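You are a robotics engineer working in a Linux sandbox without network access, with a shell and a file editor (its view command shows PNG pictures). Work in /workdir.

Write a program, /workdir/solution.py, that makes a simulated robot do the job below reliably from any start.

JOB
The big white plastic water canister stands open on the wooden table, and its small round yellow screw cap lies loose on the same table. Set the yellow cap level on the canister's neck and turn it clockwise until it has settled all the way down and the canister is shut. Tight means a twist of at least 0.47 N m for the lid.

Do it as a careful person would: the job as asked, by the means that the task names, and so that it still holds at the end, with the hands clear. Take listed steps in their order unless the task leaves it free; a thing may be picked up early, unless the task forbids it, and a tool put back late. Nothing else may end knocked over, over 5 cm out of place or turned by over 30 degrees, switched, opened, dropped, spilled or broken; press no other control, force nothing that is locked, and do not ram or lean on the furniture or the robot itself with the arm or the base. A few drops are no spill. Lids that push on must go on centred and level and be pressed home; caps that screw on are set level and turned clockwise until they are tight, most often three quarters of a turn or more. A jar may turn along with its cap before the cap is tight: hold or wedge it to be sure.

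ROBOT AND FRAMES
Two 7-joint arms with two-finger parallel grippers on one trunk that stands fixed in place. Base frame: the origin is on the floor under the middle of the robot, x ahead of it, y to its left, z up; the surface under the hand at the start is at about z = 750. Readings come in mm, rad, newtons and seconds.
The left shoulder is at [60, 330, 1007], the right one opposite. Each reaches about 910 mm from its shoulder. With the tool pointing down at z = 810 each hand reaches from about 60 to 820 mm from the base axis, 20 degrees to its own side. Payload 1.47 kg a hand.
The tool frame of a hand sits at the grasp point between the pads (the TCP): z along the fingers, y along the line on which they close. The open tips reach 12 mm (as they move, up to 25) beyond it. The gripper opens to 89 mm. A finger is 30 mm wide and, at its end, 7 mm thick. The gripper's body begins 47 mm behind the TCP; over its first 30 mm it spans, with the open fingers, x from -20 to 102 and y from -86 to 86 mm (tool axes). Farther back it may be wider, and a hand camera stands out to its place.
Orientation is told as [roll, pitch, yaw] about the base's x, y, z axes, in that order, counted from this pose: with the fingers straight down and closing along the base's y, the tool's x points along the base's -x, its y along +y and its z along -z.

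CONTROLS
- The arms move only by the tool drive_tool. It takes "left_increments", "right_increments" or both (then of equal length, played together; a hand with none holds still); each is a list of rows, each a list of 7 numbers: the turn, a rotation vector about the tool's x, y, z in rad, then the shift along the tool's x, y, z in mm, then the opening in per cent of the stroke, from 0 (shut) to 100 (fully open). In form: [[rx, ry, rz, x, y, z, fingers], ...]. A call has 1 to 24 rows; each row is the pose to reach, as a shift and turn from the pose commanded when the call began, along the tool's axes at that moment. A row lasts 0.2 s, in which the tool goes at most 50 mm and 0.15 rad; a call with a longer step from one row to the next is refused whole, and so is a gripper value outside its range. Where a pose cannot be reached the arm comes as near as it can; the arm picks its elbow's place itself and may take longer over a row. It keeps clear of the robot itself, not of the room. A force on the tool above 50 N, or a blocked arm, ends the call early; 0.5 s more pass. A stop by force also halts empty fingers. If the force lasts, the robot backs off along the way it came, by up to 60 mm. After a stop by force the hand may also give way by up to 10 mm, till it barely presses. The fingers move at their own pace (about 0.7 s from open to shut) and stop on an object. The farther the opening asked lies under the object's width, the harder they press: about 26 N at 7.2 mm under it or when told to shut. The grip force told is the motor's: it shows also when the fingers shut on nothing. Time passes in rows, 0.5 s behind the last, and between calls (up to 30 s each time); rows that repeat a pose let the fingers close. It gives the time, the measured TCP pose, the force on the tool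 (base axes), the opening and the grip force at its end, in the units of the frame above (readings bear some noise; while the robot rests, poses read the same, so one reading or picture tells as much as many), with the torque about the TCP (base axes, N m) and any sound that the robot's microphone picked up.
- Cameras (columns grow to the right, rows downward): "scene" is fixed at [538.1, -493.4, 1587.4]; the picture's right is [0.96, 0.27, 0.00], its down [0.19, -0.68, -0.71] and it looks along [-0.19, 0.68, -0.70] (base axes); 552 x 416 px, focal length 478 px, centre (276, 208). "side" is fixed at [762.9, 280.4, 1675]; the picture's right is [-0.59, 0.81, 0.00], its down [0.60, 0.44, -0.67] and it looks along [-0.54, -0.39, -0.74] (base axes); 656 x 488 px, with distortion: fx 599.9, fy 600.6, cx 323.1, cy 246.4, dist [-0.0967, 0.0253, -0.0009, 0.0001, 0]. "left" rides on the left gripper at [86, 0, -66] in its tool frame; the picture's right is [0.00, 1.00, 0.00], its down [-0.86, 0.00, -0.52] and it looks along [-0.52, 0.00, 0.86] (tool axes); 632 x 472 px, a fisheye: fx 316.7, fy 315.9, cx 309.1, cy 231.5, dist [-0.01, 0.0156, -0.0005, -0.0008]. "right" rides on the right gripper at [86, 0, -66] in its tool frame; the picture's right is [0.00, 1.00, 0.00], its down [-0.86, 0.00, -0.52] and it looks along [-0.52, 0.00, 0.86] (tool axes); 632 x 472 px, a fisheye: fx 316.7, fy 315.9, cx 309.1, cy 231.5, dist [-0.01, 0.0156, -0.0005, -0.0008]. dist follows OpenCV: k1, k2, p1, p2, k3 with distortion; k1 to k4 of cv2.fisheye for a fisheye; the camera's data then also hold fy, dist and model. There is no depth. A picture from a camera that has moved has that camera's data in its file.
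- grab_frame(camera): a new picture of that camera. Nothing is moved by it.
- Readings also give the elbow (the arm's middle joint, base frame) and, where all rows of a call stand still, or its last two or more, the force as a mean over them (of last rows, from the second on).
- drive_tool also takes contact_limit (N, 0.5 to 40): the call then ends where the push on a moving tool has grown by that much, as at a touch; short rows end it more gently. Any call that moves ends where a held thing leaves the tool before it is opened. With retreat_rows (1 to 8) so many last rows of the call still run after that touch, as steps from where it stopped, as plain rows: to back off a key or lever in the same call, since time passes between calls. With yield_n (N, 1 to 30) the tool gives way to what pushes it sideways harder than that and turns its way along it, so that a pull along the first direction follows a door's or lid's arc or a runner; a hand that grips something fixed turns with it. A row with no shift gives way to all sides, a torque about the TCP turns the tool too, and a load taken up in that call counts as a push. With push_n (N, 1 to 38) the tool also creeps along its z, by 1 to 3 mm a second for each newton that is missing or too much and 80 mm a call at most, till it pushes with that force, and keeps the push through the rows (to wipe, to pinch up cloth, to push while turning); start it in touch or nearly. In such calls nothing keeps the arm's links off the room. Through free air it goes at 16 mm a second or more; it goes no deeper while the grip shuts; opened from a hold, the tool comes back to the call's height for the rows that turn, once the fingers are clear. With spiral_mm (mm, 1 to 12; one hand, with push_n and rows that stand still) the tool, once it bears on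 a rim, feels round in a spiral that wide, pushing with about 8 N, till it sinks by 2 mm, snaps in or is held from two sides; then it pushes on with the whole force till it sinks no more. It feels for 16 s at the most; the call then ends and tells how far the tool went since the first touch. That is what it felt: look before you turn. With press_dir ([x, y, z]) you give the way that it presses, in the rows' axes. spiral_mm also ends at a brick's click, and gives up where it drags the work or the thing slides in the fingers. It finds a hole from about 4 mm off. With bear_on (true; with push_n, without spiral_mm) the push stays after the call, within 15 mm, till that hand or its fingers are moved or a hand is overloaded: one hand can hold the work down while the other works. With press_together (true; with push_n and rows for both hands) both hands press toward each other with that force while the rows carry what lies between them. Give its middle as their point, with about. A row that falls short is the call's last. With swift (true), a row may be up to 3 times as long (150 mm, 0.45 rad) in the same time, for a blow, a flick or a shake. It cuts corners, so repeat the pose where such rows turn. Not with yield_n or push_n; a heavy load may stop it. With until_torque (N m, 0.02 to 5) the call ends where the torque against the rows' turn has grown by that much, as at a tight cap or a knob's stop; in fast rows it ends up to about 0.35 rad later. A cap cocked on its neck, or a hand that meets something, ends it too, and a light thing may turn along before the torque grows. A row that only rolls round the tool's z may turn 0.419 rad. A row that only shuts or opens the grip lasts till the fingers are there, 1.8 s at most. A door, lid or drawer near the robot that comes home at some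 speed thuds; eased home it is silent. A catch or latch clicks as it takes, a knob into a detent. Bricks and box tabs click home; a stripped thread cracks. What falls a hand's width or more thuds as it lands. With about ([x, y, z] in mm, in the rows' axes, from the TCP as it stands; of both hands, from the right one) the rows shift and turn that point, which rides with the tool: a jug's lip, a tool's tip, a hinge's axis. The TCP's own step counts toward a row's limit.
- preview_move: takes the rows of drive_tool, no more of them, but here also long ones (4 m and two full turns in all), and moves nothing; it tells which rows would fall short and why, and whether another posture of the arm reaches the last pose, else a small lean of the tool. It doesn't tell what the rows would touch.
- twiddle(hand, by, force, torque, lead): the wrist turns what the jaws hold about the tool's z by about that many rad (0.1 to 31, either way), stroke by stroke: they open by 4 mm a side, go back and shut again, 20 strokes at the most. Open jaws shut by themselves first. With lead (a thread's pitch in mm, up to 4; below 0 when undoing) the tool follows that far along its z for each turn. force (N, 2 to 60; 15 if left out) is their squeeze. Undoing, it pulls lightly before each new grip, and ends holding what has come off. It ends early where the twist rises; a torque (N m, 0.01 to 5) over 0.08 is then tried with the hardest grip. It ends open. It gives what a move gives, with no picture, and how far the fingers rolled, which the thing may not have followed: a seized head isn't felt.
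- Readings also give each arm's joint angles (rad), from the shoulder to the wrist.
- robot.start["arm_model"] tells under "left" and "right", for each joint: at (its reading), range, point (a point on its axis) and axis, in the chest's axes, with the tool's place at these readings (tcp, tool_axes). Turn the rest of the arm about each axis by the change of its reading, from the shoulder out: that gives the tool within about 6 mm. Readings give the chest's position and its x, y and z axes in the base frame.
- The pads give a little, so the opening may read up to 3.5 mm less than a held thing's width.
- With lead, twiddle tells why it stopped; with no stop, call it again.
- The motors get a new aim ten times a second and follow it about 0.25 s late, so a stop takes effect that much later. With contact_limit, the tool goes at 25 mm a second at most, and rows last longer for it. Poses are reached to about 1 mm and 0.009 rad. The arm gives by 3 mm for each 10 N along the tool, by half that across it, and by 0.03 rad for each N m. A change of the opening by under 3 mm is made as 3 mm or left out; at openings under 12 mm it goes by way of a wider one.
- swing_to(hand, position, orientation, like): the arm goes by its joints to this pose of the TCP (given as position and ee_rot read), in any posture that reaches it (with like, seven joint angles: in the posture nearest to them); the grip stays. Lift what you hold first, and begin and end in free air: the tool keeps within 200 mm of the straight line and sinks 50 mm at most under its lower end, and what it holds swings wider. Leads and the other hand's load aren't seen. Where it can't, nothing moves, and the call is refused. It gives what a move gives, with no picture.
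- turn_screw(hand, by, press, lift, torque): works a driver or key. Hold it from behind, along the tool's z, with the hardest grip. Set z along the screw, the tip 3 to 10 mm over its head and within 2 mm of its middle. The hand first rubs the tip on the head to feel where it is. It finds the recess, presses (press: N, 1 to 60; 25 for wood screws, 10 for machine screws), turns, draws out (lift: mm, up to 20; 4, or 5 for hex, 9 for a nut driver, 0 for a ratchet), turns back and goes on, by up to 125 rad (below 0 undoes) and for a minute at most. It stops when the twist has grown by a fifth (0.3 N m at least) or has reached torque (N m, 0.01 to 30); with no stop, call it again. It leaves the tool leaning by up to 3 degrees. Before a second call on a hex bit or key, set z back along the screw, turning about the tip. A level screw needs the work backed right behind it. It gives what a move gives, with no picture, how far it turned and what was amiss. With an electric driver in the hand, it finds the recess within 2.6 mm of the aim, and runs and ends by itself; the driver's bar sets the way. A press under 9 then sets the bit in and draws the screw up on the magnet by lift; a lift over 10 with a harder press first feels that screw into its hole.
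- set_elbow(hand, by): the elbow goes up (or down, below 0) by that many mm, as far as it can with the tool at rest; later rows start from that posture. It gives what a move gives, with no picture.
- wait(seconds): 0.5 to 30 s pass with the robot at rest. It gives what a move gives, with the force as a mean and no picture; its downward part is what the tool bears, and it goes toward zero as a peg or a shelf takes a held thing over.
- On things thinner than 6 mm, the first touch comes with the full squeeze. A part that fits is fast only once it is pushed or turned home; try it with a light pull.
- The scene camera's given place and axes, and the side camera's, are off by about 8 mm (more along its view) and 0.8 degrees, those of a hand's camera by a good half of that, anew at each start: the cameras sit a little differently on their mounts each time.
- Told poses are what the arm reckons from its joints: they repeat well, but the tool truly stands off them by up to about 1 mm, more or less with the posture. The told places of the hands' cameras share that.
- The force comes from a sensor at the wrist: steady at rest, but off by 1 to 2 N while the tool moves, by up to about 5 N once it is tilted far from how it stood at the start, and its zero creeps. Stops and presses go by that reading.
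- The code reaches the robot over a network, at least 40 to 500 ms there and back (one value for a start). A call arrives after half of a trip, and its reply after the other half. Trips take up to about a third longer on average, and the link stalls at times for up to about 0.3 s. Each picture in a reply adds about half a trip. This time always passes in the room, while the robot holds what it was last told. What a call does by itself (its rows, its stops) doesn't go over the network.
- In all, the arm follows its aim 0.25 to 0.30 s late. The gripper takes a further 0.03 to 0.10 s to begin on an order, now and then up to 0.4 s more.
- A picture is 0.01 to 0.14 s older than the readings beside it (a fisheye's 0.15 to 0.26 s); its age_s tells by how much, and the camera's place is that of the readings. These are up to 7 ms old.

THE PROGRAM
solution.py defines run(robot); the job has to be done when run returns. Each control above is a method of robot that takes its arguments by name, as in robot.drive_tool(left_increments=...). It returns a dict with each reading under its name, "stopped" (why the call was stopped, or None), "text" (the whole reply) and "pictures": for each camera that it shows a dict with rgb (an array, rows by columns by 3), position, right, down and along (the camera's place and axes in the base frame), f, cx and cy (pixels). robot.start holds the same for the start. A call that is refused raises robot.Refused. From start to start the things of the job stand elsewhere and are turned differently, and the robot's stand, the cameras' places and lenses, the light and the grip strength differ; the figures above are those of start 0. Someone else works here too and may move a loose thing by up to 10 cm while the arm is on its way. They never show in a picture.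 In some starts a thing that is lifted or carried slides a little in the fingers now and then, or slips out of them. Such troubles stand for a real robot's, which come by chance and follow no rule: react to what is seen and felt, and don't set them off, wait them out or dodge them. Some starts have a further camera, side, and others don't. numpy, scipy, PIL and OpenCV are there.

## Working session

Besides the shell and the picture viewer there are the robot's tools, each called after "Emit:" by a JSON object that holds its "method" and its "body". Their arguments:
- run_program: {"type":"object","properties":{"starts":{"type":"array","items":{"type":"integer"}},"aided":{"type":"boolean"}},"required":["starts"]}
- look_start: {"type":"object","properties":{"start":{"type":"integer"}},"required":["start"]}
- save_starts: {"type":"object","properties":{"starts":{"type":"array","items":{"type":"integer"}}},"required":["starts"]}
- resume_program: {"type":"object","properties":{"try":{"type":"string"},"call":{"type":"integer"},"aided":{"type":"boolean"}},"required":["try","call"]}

Start 0 reads:
time_s: 0.0
left_position: [296.5, 120.2, 1267.0]
left_ee_rot: [-0.002, 0.0, -0.002]
left_contact_force: [0.0, 0.0, 0.0]
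left_moment: [0.0, 0.0, 0.0]
left_opening: 88.9
left_finger_force: 0.0
left_joint angles: [0.744, -0.312, -0.012, 1.457, -0.002, 1.995, -2.414]
left_elbow: [31.1, 357.9, 1301.9]
right_position: [301.8, -107.2, 1301.3]
right_ee_rot: [0.0, 0.0, 0.0]
right_contact_force: [0.0, 0.0, 0.0]
right_moment: [0.0, 0.0, 0.0]
right_opening: 88.9
right_finger_force: 0.0
right_joint angles: [0.646, -0.178, 0.077, 1.206, 0.016, 2.114, -2.414]
right_elbow: [57.1, -327.0, 1305.0]
chest position: [0.2, 0.1, 1007.0]
chest axes: [[1.0, -0.0002, 0.0], [0.0002, 1.0, 0.0], [0.0, 0.0, 1.0]]
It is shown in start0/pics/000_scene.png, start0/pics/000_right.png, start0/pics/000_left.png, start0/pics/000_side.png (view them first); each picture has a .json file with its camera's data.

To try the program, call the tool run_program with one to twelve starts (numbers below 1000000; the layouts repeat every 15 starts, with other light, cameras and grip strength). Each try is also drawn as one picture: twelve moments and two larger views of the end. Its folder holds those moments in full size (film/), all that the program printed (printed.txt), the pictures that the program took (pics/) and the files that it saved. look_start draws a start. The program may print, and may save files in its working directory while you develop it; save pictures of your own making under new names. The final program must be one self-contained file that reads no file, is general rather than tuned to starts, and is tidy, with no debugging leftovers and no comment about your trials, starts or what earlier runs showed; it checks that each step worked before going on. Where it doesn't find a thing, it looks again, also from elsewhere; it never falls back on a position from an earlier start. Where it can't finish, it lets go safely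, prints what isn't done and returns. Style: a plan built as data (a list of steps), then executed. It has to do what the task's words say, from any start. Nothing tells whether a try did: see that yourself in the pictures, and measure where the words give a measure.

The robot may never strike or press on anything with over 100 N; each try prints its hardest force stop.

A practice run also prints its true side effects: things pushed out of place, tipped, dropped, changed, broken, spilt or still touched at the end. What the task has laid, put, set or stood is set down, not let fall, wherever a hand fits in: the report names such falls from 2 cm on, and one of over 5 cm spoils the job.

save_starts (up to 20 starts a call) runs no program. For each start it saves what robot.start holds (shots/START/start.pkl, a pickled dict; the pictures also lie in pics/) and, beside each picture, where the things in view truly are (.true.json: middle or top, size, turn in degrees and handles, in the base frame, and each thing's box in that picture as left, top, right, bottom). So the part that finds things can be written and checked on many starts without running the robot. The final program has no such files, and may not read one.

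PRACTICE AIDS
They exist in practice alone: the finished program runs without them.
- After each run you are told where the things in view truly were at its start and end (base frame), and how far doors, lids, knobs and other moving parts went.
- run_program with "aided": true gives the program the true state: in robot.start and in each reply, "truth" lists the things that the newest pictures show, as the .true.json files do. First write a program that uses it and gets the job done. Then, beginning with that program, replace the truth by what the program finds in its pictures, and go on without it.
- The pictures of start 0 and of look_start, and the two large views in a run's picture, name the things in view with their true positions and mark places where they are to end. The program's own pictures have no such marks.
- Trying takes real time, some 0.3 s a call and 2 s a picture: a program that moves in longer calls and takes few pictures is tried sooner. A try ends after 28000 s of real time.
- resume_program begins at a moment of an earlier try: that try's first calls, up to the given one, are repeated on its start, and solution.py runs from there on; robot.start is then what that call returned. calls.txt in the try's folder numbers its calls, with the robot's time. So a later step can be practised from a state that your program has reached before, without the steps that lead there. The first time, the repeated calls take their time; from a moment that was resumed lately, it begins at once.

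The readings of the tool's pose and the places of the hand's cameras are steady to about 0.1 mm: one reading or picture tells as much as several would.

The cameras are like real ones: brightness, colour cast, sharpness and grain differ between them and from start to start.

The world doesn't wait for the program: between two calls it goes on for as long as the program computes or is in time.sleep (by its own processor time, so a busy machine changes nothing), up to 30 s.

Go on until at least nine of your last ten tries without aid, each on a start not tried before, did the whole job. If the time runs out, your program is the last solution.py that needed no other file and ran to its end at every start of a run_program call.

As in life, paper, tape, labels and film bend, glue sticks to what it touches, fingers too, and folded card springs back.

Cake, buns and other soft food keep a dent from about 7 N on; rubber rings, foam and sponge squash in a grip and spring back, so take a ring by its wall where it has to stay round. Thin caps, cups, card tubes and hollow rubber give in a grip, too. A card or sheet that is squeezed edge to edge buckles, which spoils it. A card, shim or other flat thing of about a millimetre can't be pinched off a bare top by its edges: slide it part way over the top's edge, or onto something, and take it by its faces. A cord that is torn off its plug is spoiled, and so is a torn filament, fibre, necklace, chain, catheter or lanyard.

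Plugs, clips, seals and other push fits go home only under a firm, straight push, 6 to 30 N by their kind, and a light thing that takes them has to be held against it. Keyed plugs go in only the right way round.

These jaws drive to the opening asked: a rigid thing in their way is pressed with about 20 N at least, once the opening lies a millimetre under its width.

```bash
cd /workdir; ls -laR . | head -50; cat start0/pics/*.json; nproc; free -g; python3 -c "import cv2, scipy, numpy; print(cv2.__version__, scipy.__version__, numpy.__version__)"
```

```text
.:
total 16
drwxr-xr-x  4 agent agent 4096 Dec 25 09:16 .
drwxr-xr-x 22 root  root  4096 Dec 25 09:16 ..
drwxr-xr-x  2 agent agent 4096 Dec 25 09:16 pics
drwxr-xr-x  3 agent agent 4096 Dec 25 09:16 start0

./pics:
total 8
drwxr-xr-x 2 agent agent 4096 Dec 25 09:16 .
drwxr-xr-x 4 agent agent 4096 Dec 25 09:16 ..

./start0:
total 12
drwxr-xr-x 3 agent agent 4096 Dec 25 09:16 .
drwxr-xr-x 4 agent agent 4096 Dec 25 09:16 ..
drwxr-xr-x 2 agent agent 4096 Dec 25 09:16 pics

./start0/pics:
total 1500
drwxr-xr-x 2 agent agent   4096 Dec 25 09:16 .
drwxr-xr-x 3 agent agent   4096 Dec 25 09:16 ..
-rw-r--r-- 1 agent agent    269 Jan  1  1970 000_left.json
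-rw-r--r-- 1 agent agent 392912 Jan  1  1970 000_left.png
-rw-r--r-- 1 agent agent    271 Jan  1  1970 000_right.json
-rw-r--r-- 1 agent agent 397280 Jan  1  1970 000_right.png
-rw-r--r-- 1 agent agent    196 Jan  1  1970 000_scene.json
-rw-r--r-- 1 agent agent 295583 Jan  1  1970 000_scene.png
-rw-r--r-- 1 agent agent    275 Jan  1  1970 000_side.json
-rw-r--r-- 1 agent agent 419298 Jan  1  1970 000_side.png
{"position": [210.0, 121.5, 1333.9], "right": [0.0017, 1.0, -0.0007], "down": [0.856, -0.0011, 0.5169], "along": [0.5169, -0.0015, -0.856], "f": 316.7, "cx": 309.1, "cy": 231.5, "fy": 315.9, "dist": [-0.01, 0.0156, -0.0005, -0.0008], "model": "fisheye", "age_s": 0.178}{"position": [214.2, -107.0, 1367.5], "right": [-0.0001, 1.0, 0.0013], "down": [0.8555, -0.0005, 0.5176], "along": [0.5176, 0.0012, -0.8555], "f": 316.7, "cx": 309.1, "cy": 231.5, "fy": 315.9, "dist": [-0.01, 0.0156, -0.0005, -0.0008], "model": "fisheye", "age_s": 0.172}{"position": [538.1, -493.4, 1587.4], "right": [0.9626, 0.2709, 0.0], "down": [0.1909, -0.6781, -0.7097], "along": [-0.1923, 0.6832, -0.7045], "f": 478.3, "cx": 276.0, "cy": 208.0, "age_s": 0.029}{"position": [762.9, 280.4, 1675.0], "right": [-0.5888, 0.8083, 0.0], "down": [0.6004, 0.4374, -0.6695], "along": [-0.5411, -0.3942, -0.7428], "f": 599.9, "cx": 323.1, "cy": 246.4, "fy": 600.6, "dist": [-0.0967, 0.0253, -0.0009, 0.0001, 0], "model": "radial", "age_s": 0.034}2
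               total        used        free      shared  buff/cache   available
Mem:               3           0           3           0           0           3
Swap:              0           0           0
4.12.0 1.16.1 2.3.5
```

View /workdir/start0/pics/000_scene.png

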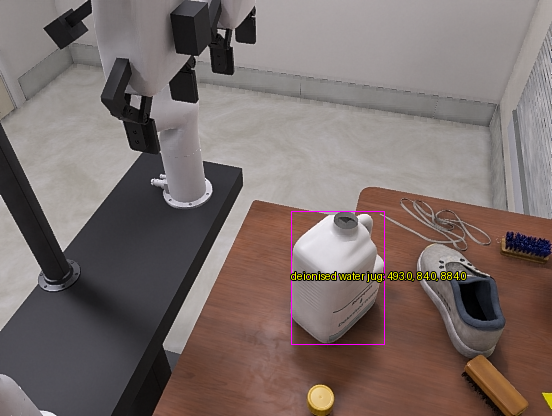

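View /workdir/start0/pics/000_right.png

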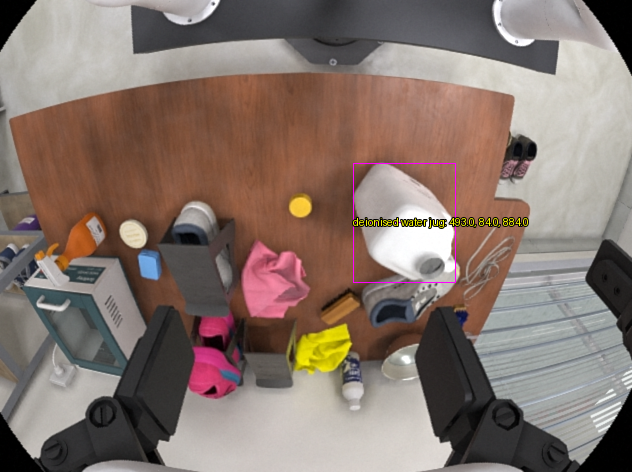

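View /workdir/start0/pics/000_left.png

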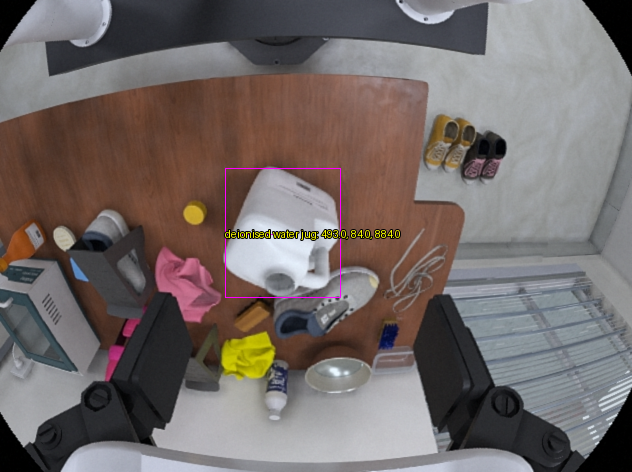

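View /workdir/start0/pics/000_side.png

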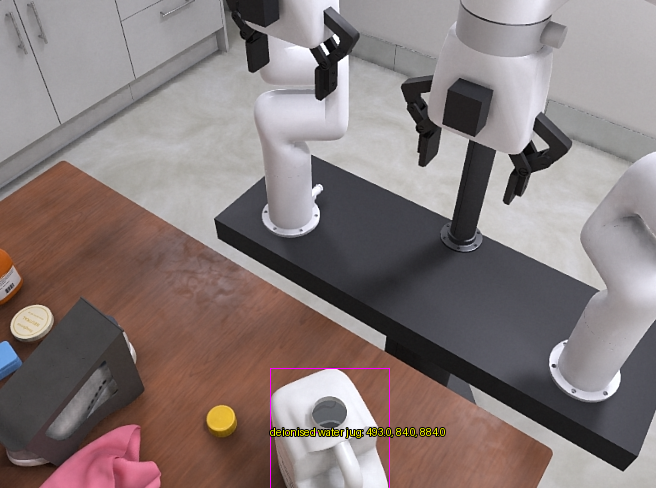

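Emit:
{"method": "save_starts", "body": {"starts": [0,1,2,3,4,5,6,7,8,9,10,11,12,13,14]}}

```text
shots/0: start.pkl, pics/000_scene.true.json, pics/000_right.true.json, pics/000_left.true.json, pics/000_side.true.json
shots/1: start.pkl, pics/000_scene.true.json, pics/000_right.true.json, pics/000_left.true.json, pics/000_side.true.json
shots/2: start.pkl, pics/000_scene.true.json, pics/000_right.true.json, pics/000_left.true.json, pics/000_side.true.json
shots/3: start.pkl, pics/000_scene.true.json, pics/000_right.true.json, pics/000_left.true.json, pics/000_side.true.json
shots/4: start.pkl, pics/000_scene.true.json, pics/000_right.true.json, pics/000_left.true.json, pics/000_side.true.json
shots/5: start.pkl, pics/000_scene.true.json, pics/000_right.true.json, pics/000_left.true.json, pics/000_side.true.json
shots/6: start.pkl, pics/000_scene.true.json, pics/000_right.true.json, pics/000_left.true.json, pics/000_side.true.json
shots/7: start.pkl, pics/000_scene.true.json, pics/000_right.true.json, pics/000_left.true.json, pics/000_side.true.json
shots/8: start.pkl, pics/000_scene.true.json, pics/000_right.true.json, pics/000_left.true.json, pics/000_side.true.json
shots/9: start.pkl, pics/000_scene.true.json, pics/000_right.true.json, pics/000_left.true.json, pics/000_side.true.json
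shots/10: start.pkl, pics/000_scene.true.json, pics/000_right.true.json, pics/000_left.true.json, pics/000_side.true.json
shots/11: start.pkl, pics/000_scene.true.json, pics/000_right.true.json, pics/000_left.true.json, pics/000_side.true.json
shots/12: start.pkl, pics/000_scene.true.json, pics/000_right.true.json, pics/000_left.true.json, pics/000_side.true.json
shots/13: start.pkl, pics/000_scene.true.json, pics/000_right.true.json, pics/000_left.true.json, pics/000_side.true.json
shots/14: start.pkl, pics/000_scene.true.json, pics/000_right.true.json, pics/000_left.true.json, pics/000_side.true.json
```

```bash
cd /workdir; ls shots/0 shots/0/pics; for s in 0 1; do for c in scene right left side; do cat shots/$s/pics/000_$c.true.json; echo; done; done; python3 -c "
import pickle
d=pickle.load(open('shots/0/start.pkl','rb'))
for k,v in d.items():
    if k=='pictures':
        for c,p in v.items(): print(c,{a:(b if a!='rgb' else b.shape) for a,b in p.items()})
    else: print(k,':',v)
"
```

```text
shots/0:
pics
start.pkl

shots/0/pics:
000_left.json
000_left.png
000_left.true.json
000_right.json
000_right.png
000_right.true.json
000_scene.json
000_scene.png
000_scene.true.json
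000_side.json
000_side.png
000_side.true.json
{"time_s": 0.0, "things": [{"name": "deionised water jug", "centre": [493.0, 84.0, 884.0], "size": [170.0, 118.0, 268.0], "yaw": 61.0, "tilt": 0, "foot_top_z": [750.0, 1018.0], "handles": [[527.0, 145.0, 921.0]], "box": [291, 211, 384, 344]}]}
{"time_s": 0.0, "things": [{"name": "deionised water jug", "centre": [493.0, 84.0, 884.0], "size": [170.0, 118.0, 268.0], "yaw": 61.0, "tilt": 0, "foot_top_z": [750.0, 1018.0], "handles": [[527.0, 145.0, 921.0]], "box": [353, 163, 455, 282]}]}
{"time_s": 0.0, "things": [{"name": "deionised water jug", "centre": [493.0, 84.0, 884.0], "size": [170.0, 118.0, 268.0], "yaw": 61.0, "tilt": 0, "foot_top_z": [750.0, 1018.0], "handles": [[527.0, 145.0, 921.0]], "box": [225, 168, 340, 297]}]}
{"time_s": 0.0, "things": [{"name": "deionised water jug", "centre": [493.0, 84.0, 884.0], "size": [170.0, 118.0, 268.0], "yaw": 61.0, "tilt": 0, "foot_top_z": [750.0, 1018.0], "handles": [[527.0, 145.0, 921.0]], "box": [270, 368, 389, 502]}]}
{"time_s": 0.0, "things": [{"name": "deionised water jug", "centre": [498.0, 49.0, 884.0], "size": [170.0, 118.0, 268.0], "yaw": -94.0, "tilt": 0, "foot_top_z": [750.0, 1018.0], "handles": [[493.0, -20.0, 921.0]], "box": [293, 239, 408, 401]}]}
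{"time_s": 0.0, "things": [{"name": "deionised water jug", "centre": [498.0, 49.0, 884.0], "size": [170.0, 118.0, 268.0], "yaw": -94.0, "tilt": 0, "foot_top_z": [750.0, 1018.0], "handles": [[493.0, -20.0, 921.0]], "box": [372, 154, 504, 273]}]}
{"time_s": 0.0, "things": [{"name": "deionised water jug", "centre": [498.0, 49.0, 884.0], "size": [170.0, 118.0, 268.0], "yaw": -94.0, "tilt": 0, "foot_top_z": [750.0, 1018.0], "handles": [[493.0, -20.0, 921.0]], "box": [171, 149, 290, 269]}]}
{"time_s": 0.0, "things": [{"name": "deionised water jug", "centre": [498.0, 49.0, 884.0], "size": [170.0, 118.0, 268.0], "yaw": -94.0, "tilt": 0, "foot_top_z": [750.0, 1018.0], "handles": [[493.0, -20.0, 921.0]], "box": [239, 376, 382, 502]}]}
stopped : None
text : time_s: 0.0
left_position: [296.5, 120.2, 1267.0]
left_ee_rot: [-0.002, 0.0, -0.002]
left_contact_force: [0.0, 0.0, 0.0]
left_moment: [0.0, 0.0, 0.0]
left_opening: 88.9
left_finger_force: 0.0
left_joint angles: [0.744, -0.312, -0.012, 1.457, -0.002, 1.995, -2.414]
left_elbow: [31.1, 357.9, 1301.9]
right_position: [301.8, -107.2, 1301.3]
right_ee_rot: [0.0, 0.0, 0.0]
right_contact_force: [0.0, 0.0, 0.0]
right_moment: [0.0, 0.0, 0.0]
right_opening: 88.9
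right_finger_force: 0.0
right_joint angles: [0.646, -0.178, 0.077, 1.206, 0.016, 2.114, -2.414]
right_elbow: [57.1, -327.0, 1305.0]
chest position: [0.2, 0.1, 1007.0]
chest axes: [[1.0, -0.0002, 0.0], [0.0002, 1.0, 0.0], [0.0, 0.0, 1.0]]
time_s : 0.0
left_position : [296.5, 120.2, 1267.0]
left_ee_rot : [-0.002, 0.0, -0.002]
left_contact_force : [0.0, 0.0, 0.0]
left_moment : [0.0, 0.0, 0.0]
left_opening : 88.9
left_finger_force : 0.0
left_joint angles : [0.744, -0.312, -0.012, 1.457, -0.002, 1.995, -2.414]
left_elbow : [31.1, 357.9, 1301.9]
right_position : [301.8, -107.2, 1301.3]
right_ee_rot : [0.0, 0.0, 0.0]
right_contact_force : [0.0, 0.0, 0.0]
right_moment : [0.0, 0.0, 0.0]
right_opening : 88.9
right_finger_force : 0.0
right_joint angles : [0.646, -0.178, 0.077, 1.206, 0.016, 2.114, -2.414]
right_elbow : [57.1, -327.0, 1305.0]
chest position : [0.2, 0.1, 1007.0]
chest axes : [[1.0, -0.0002, 0.0], [0.0002, 1.0, 0.0], [0.0, 0.0, 1.0]]
scene {'position': array([ 538.1, -493.4, 1587.4]), 'right': array([0.9626, 0.2709, 0.    ]), 'down': array([ 0.1909, -0.6781, -0.7097]), 'along': array([-0.1923,  0.6832, -0.7045]), 'f': 478.3, 'cx': 276.0, 'cy': 208.0, 'age_s': 0.029, 'rgb': (416, 552, 3)}
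right {'position': array([ 214.2, -107. , 1367.5]), 'right': array([-1.0e-04,  1.0e+00,  1.3e-03]), 'down': array([ 8.555e-01, -5.000e-04,  5.176e-01]), 'along': array([ 0.5176,  0.0012, -0.8555]), 'f': 316.7, 'cx': 309.1, 'cy': 231.5, 'fy': 315.9, 'dist': array([-0.01  ,  0.0156, -0.0005, -0.0008]), 'model': 'fisheye', 'age_s': 0.172, 'rgb': (472, 632, 3)}
left {'position': array([ 210. ,  121.5, 1333.9]), 'right': array([ 1.7e-03,  1.0e+00, -7.0e-04]), 'down': array([ 0.856 , -0.0011,  0.5169]), 'along': array([ 0.5169, -0.0015, -0.856 ]), 'f': 316.7, 'cx': 309.1, 'cy': 231.5, 'fy': 315.9, 'dist': array([-0.01  ,  0.0156, -0.0005, -0.0008]), 'model': 'fisheye', 'age_s': 0.178, 'rgb': (472, 632, 3)}
side {'position': array([ 762.9,  280.4, 1675. ]), 'right': array([-0.5888,  0.8083,  0.    ]), 'down': array([ 0.6004,  0.4374, -0.6695]), 'along': array([-0.5411, -0.3942, -0.7428]), 'f': 599.9, 'cx': 323.1, 'cy': 246.4, 'fy': 600.6, 'dist': array([-0.0967,  0.0253, -0.0009,  0.0001,  0.    ]), 'model': 'radial', 'age_s': 0.034, 'rgb': (488, 656, 3)}
arm_model : {'left': {'at': [0.74299, -0.31224, -0.01292, 1.45822, -0.00244, 1.99526, -2.41344], 'range': [[-3.05433, 3.05433], [-2.02458, 2.05949], [-3.05433, 3.05433], [-0.05236, 3.15905], [-3.05433, 3.05433], [-1.65806, 3.10669], [-3.05433, 3.05433]], 'point': [[60.0, 330.0, 0.0], [60.0, 330.0, 0.0], [-6.3, 390.9, 278.8], [31.0, 357.6, 295.0], [240.1, 171.3, 506.7], [240.1, 171.3, 506.7], [296.7, 120.5, 409.8]], 'axis': [[0.0, 0.0, -1.0], [0.6765, 0.7365, 0.0], [0.2262, -0.2078, -0.9517], [0.6674, 0.7447, -0.004], [-0.6796, 0.6068, -0.4122], [0.6666, 0.7454, -0.0017], [0.0008, 0.0016, 1.0]], 'slides': [False, False, False, False, False, False, False], 'tcp': [296.6, 120.2, 260.0], 'tool_axes': [[-1.0, 0.0016, 0.0008], [0.0016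, 1.0, -0.0016], [-0.0008, -0.0016, -1.0]]}, 'right': {'at': [0.64525, -0.17872, 0.07627, 1.20515, 0.01606, 2.11429, -2.41309], 'range': [[-3.05433, 3.05433], [-2.02458, 2.05949], [-3.05433, 3.05433], [-0.05236, 3.15905], [-3.05433, 3.05433], [-1.65806, 3.10669], [-3.05433, 3.05433]], 'point': [[60.0, -330.0, 0.0], [60.0, -330.0, 0.0], [18.4, -361.3, 288.3], [57.1, -327.1, 297.6], [245.1, -157.8, 541.2], [245.1, -157.8, 541.2], [301.8, -107.2, 444.2]], 'axis': [[0.0, 0.0, 1.0], [-0.6014, 0.7989, 0.0], [-0.142, -0.1069, 0.9841], [-0.6595, 0.7515, -0.0135], [0.6386, 0.5697, 0.5174], [-0.6658, 0.7461, 0.0002], [0.0001, 0.0004, -1.0]], 'slides': [False, False, False, False, False, False, False], 'tcp': [301.9, -107.1, 294.4], 'tool_axes': [[-1.0, -0.0001, -0.0001], [-0.0001, 1.0, 0.0004], [0.0001, 0.0004, -1.0]]}}
```

```bash
cd /workdir; mkdir -p my; cat > my/montage.py <<'E'
import pickle, json, numpy as np, cv2, sys
for cam in ['right','left','scene','side']:
    ims=[]
    for s in range(15):
        d=pickle.load(open(f'shots/{s}/start.pkl','rb'))
        im=d['pictures'][cam]['rgb'][:,:,::-1].copy()
        if cam=='right':
            t=json.load(open(f'shots/{s}/pics/000_{cam}.true.json'))
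            print(s,[(x['name'],x['centre'],x['size'],x['yaw']) for x in t['things']], d['left_position'],d['right_position'],d['left_ee_rot'],d['right_ee_rot'], d['chest position'], {c:(p['rgb'].shape[:2],p['f']) for c,p in d['pictures'].items()})
        im=cv2.resize(im,(500,375))
        cv2.putText(im,str(s),(5,25),0,0.8,(0,0,255),2)
        ims.append(im)
    ims.append(ims[0]*0)
    cv2.imwrite(f'my/m_{cam}.png',np.vstack([np.hstack(ims[i*4:i*4+4]) for i in range(4)]))
E
python3 my/montage.py
```

```text
0 [('deionised water jug', [493.0, 84.0, 884.0], [170.0, 118.0, 268.0], 61.0)] [296.5, 120.2, 1267.0] [301.8, -107.2, 1301.3] [-0.002, 0.0, -0.002] [0.0, 0.0, 0.0] [0.2, 0.1, 1007.0] {'scene': ((416, 552), 478.3), 'right': ((472, 632), 316.7), 'left': ((472, 632), 316.7), 'side': ((488, 656), 599.9)}
1 [('deionised water jug', [498.0, 49.0, 884.0], [170.0, 118.0, 268.0], -94.0)] [352.6, 169.4, 1253.0] [355.3, -164.5, 1250.1] [0.0, 0.0, -0.002] [0.0, 0.0, 0.0] [0.1, -0.0, 1007.2] {'scene': ((416, 552), 464.3), 'right': ((472, 632), 316.7), 'left': ((472, 632), 316.7), 'side': ((488, 656), 599.9)}
2 [('deionised water jug', [514.0, 57.0, 884.0], [170.0, 118.0, 268.0], -106.0)] [376.5, 107.7, 1179.0] [285.3, -145.8, 1298.5] [0.0, 0.0, -0.002] [0.0, 0.0, 0.0] [-0.0, 0.2, 1006.8] {'scene': ((416, 552), 571.5), 'right': ((472, 632), 316.7), 'left': ((472, 632), 316.7), 'side': ((488, 656), 486.8)}
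3 [('deionised water jug', [496.0, 87.0, 884.0], [170.0, 118.0, 268.0], 34.0)] [301.6, 108.8, 1291.1] [298.8, -116.0, 1278.1] [0.001, 0.0, 0.002] [0.0, 0.0, 0.0] [-0.1, -0.1, 1006.8] {'scene': ((416, 552), 571.5), 'right': ((472, 632), 316.7), 'left': ((472, 632), 316.7), 'side': ((488, 656), 496.2)}
4 [('deionised water jug', [510.0, 83.0, 884.0], [170.0, 118.0, 268.0], 16.0)] [360.6, 152.4, 1221.2] [302.4, -105.9, 1275.3] [0.0, 0.0, 0.0] [0.0, 0.0, -0.002] [0.0, 0.1, 1006.8] {'scene': ((416, 552), 568.7), 'right': ((472, 632), 316.7), 'left': ((472, 632), 316.7), 'side': ((488, 656), 599.9)}
5 [('deionised water jug', [456.0, 142.0, 884.0], [170.0, 118.0, 268.0], -180.0)] [334.7, 201.9, 1208.5] [314.6, -60.5, 1235.0] [-0.003, 0.002, 0.0] [0.0, 0.0, 0.0] [-0.1, -0.1, 1007.0] {'scene': ((416, 552), 507.1), 'right': ((472, 632), 316.7), 'left': ((472, 632), 316.7), 'side': ((488, 656), 599.9)}
6 [('deionised water jug', [462.0, 130.0, 884.0], [170.0, 118.0, 268.0], -92.0)] [278.3, 158.8, 1281.1] [309.2, -84.6, 1285.3] [0.0, 0.0, 0.0] [0.0, 0.0, -0.002] [-0.1, 0.0, 1007.1] {'scene': ((416, 552), 493.2), 'right': ((472, 632), 316.7), 'left': ((472, 632), 316.7), 'side': ((488, 656), 592.8)}
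7 [('deionised water jug', [512.0, 95.0, 884.0], [170.0, 118.0, 268.0], 143.0)] [351.7, 172.1, 1251.4] [301.5, -107.8, 1266.0] [0.0, 0.004, 0.0] [0.0, -0.004, 0.0] [0.0, -0.1, 1007.0] {'scene': ((416, 552), 490.1), 'right': ((472, 632), 316.7), 'left': ((472, 632), 316.7), 'side': ((488, 656), 599.9)}
8 [('deionised water jug', [548.0, 56.0, 884.0], [170.0, 118.0, 268.0], -94.0)] [368.1, 134.5, 1202.8] [355.3, -165.8, 1228.7] [0.0, 0.0, 0.0] [0.0, 0.0, -0.005] [0.0, 0.1, 1007.0] {'scene': ((416, 552), 457.5), 'right': ((472, 632), 316.7), 'left': ((472, 632), 316.7), 'side': ((488, 656), 599.9)}
9 [('deionised water jug', [562.0, 38.0, 884.0], [170.0, 118.0, 268.0], -81.0)] [294.4, 125.9, 1274.1] [296.9, -120.6, 1298.3] [0.0, 0.0, 0.0] [0.0, 0.0, 0.0] [-0.0, 0.2, 1006.9] {'scene': ((416, 552), 437.5), 'right': ((472, 632), 316.7), 'left': ((472, 632), 316.7), 'side': ((488, 656), 534.7)}
10 [('deionised water jug', [464.0, 33.0, 884.0], [170.0, 118.0, 268.0], 76.0)] [309.4, 80.8, 1273.0] [356.8, -161.0, 1226.9] [0.0, -0.002, 0.0] [0.002, 0.002, -0.004] [0.0, 0.1, 1006.9] {'scene': ((416, 552), 571.5), 'right': ((472, 632), 316.7), 'left': ((472, 632), 316.7), 'side': ((488, 656), 495.8)}
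11 [('deionised water jug', [506.0, 68.0, 884.0], [170.0, 118.0, 268.0], -91.0)] [341.2, 192.1, 1223.8] [364.9, -141.8, 1210.8] [0.0, 0.0, 0.002] [0.002, 0.0, 0.0] [-0.1, -0.1, 1007.1] {'scene': ((416, 552), 571.5), 'right': ((472, 632), 316.7), 'left': ((472, 632), 316.7), 'side': ((488, 656), 599.9)}
12 [('deionised water jug', [455.0, 36.0, 884.0], [170.0, 118.0, 268.0], -37.0)] [381.6, 90.3, 1208.5] [341.4, -190.8, 1232.4] [0.0, 0.0, 0.0] [0.002, 0.0, 0.002] [-0.0, -0.2, 1006.8] {'scene': ((416, 552), 571.5), 'right': ((472, 632), 316.7), 'left': ((472, 632), 316.7), 'side': ((488, 656), 495.6)}
13 [('deionised water jug', [474.0, 42.0, 884.0], [170.0, 118.0, 268.0], 95.0)] [297.6, 118.4, 1275.4] [301.0, -109.8, 1271.1] [0.0, 0.0, 0.0] [0.002, 0.0, 0.0] [-0.0, -0.2, 1007.1] {'scene': ((416, 552), 493.1), 'right': ((472, 632), 316.7), 'left': ((472, 632), 316.7), 'side': ((488, 656), 599.9)}
14 [('deionised water jug', [497.0, 108.0, 884.0], [170.0, 118.0, 268.0], -58.0)] [363.7, 145.5, 1251.4] [363.4, -146.0, 1220.4] [-0.002, 0.001, 0.007] [0.0, 0.0, -0.002] [0.0, -0.0, 1007.0] {'scene': ((416, 552), 466.9), 'right': ((472, 632), 316.7), 'left': ((472, 632), 316.7), 'side': ((488, 656), 599.9)}
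```

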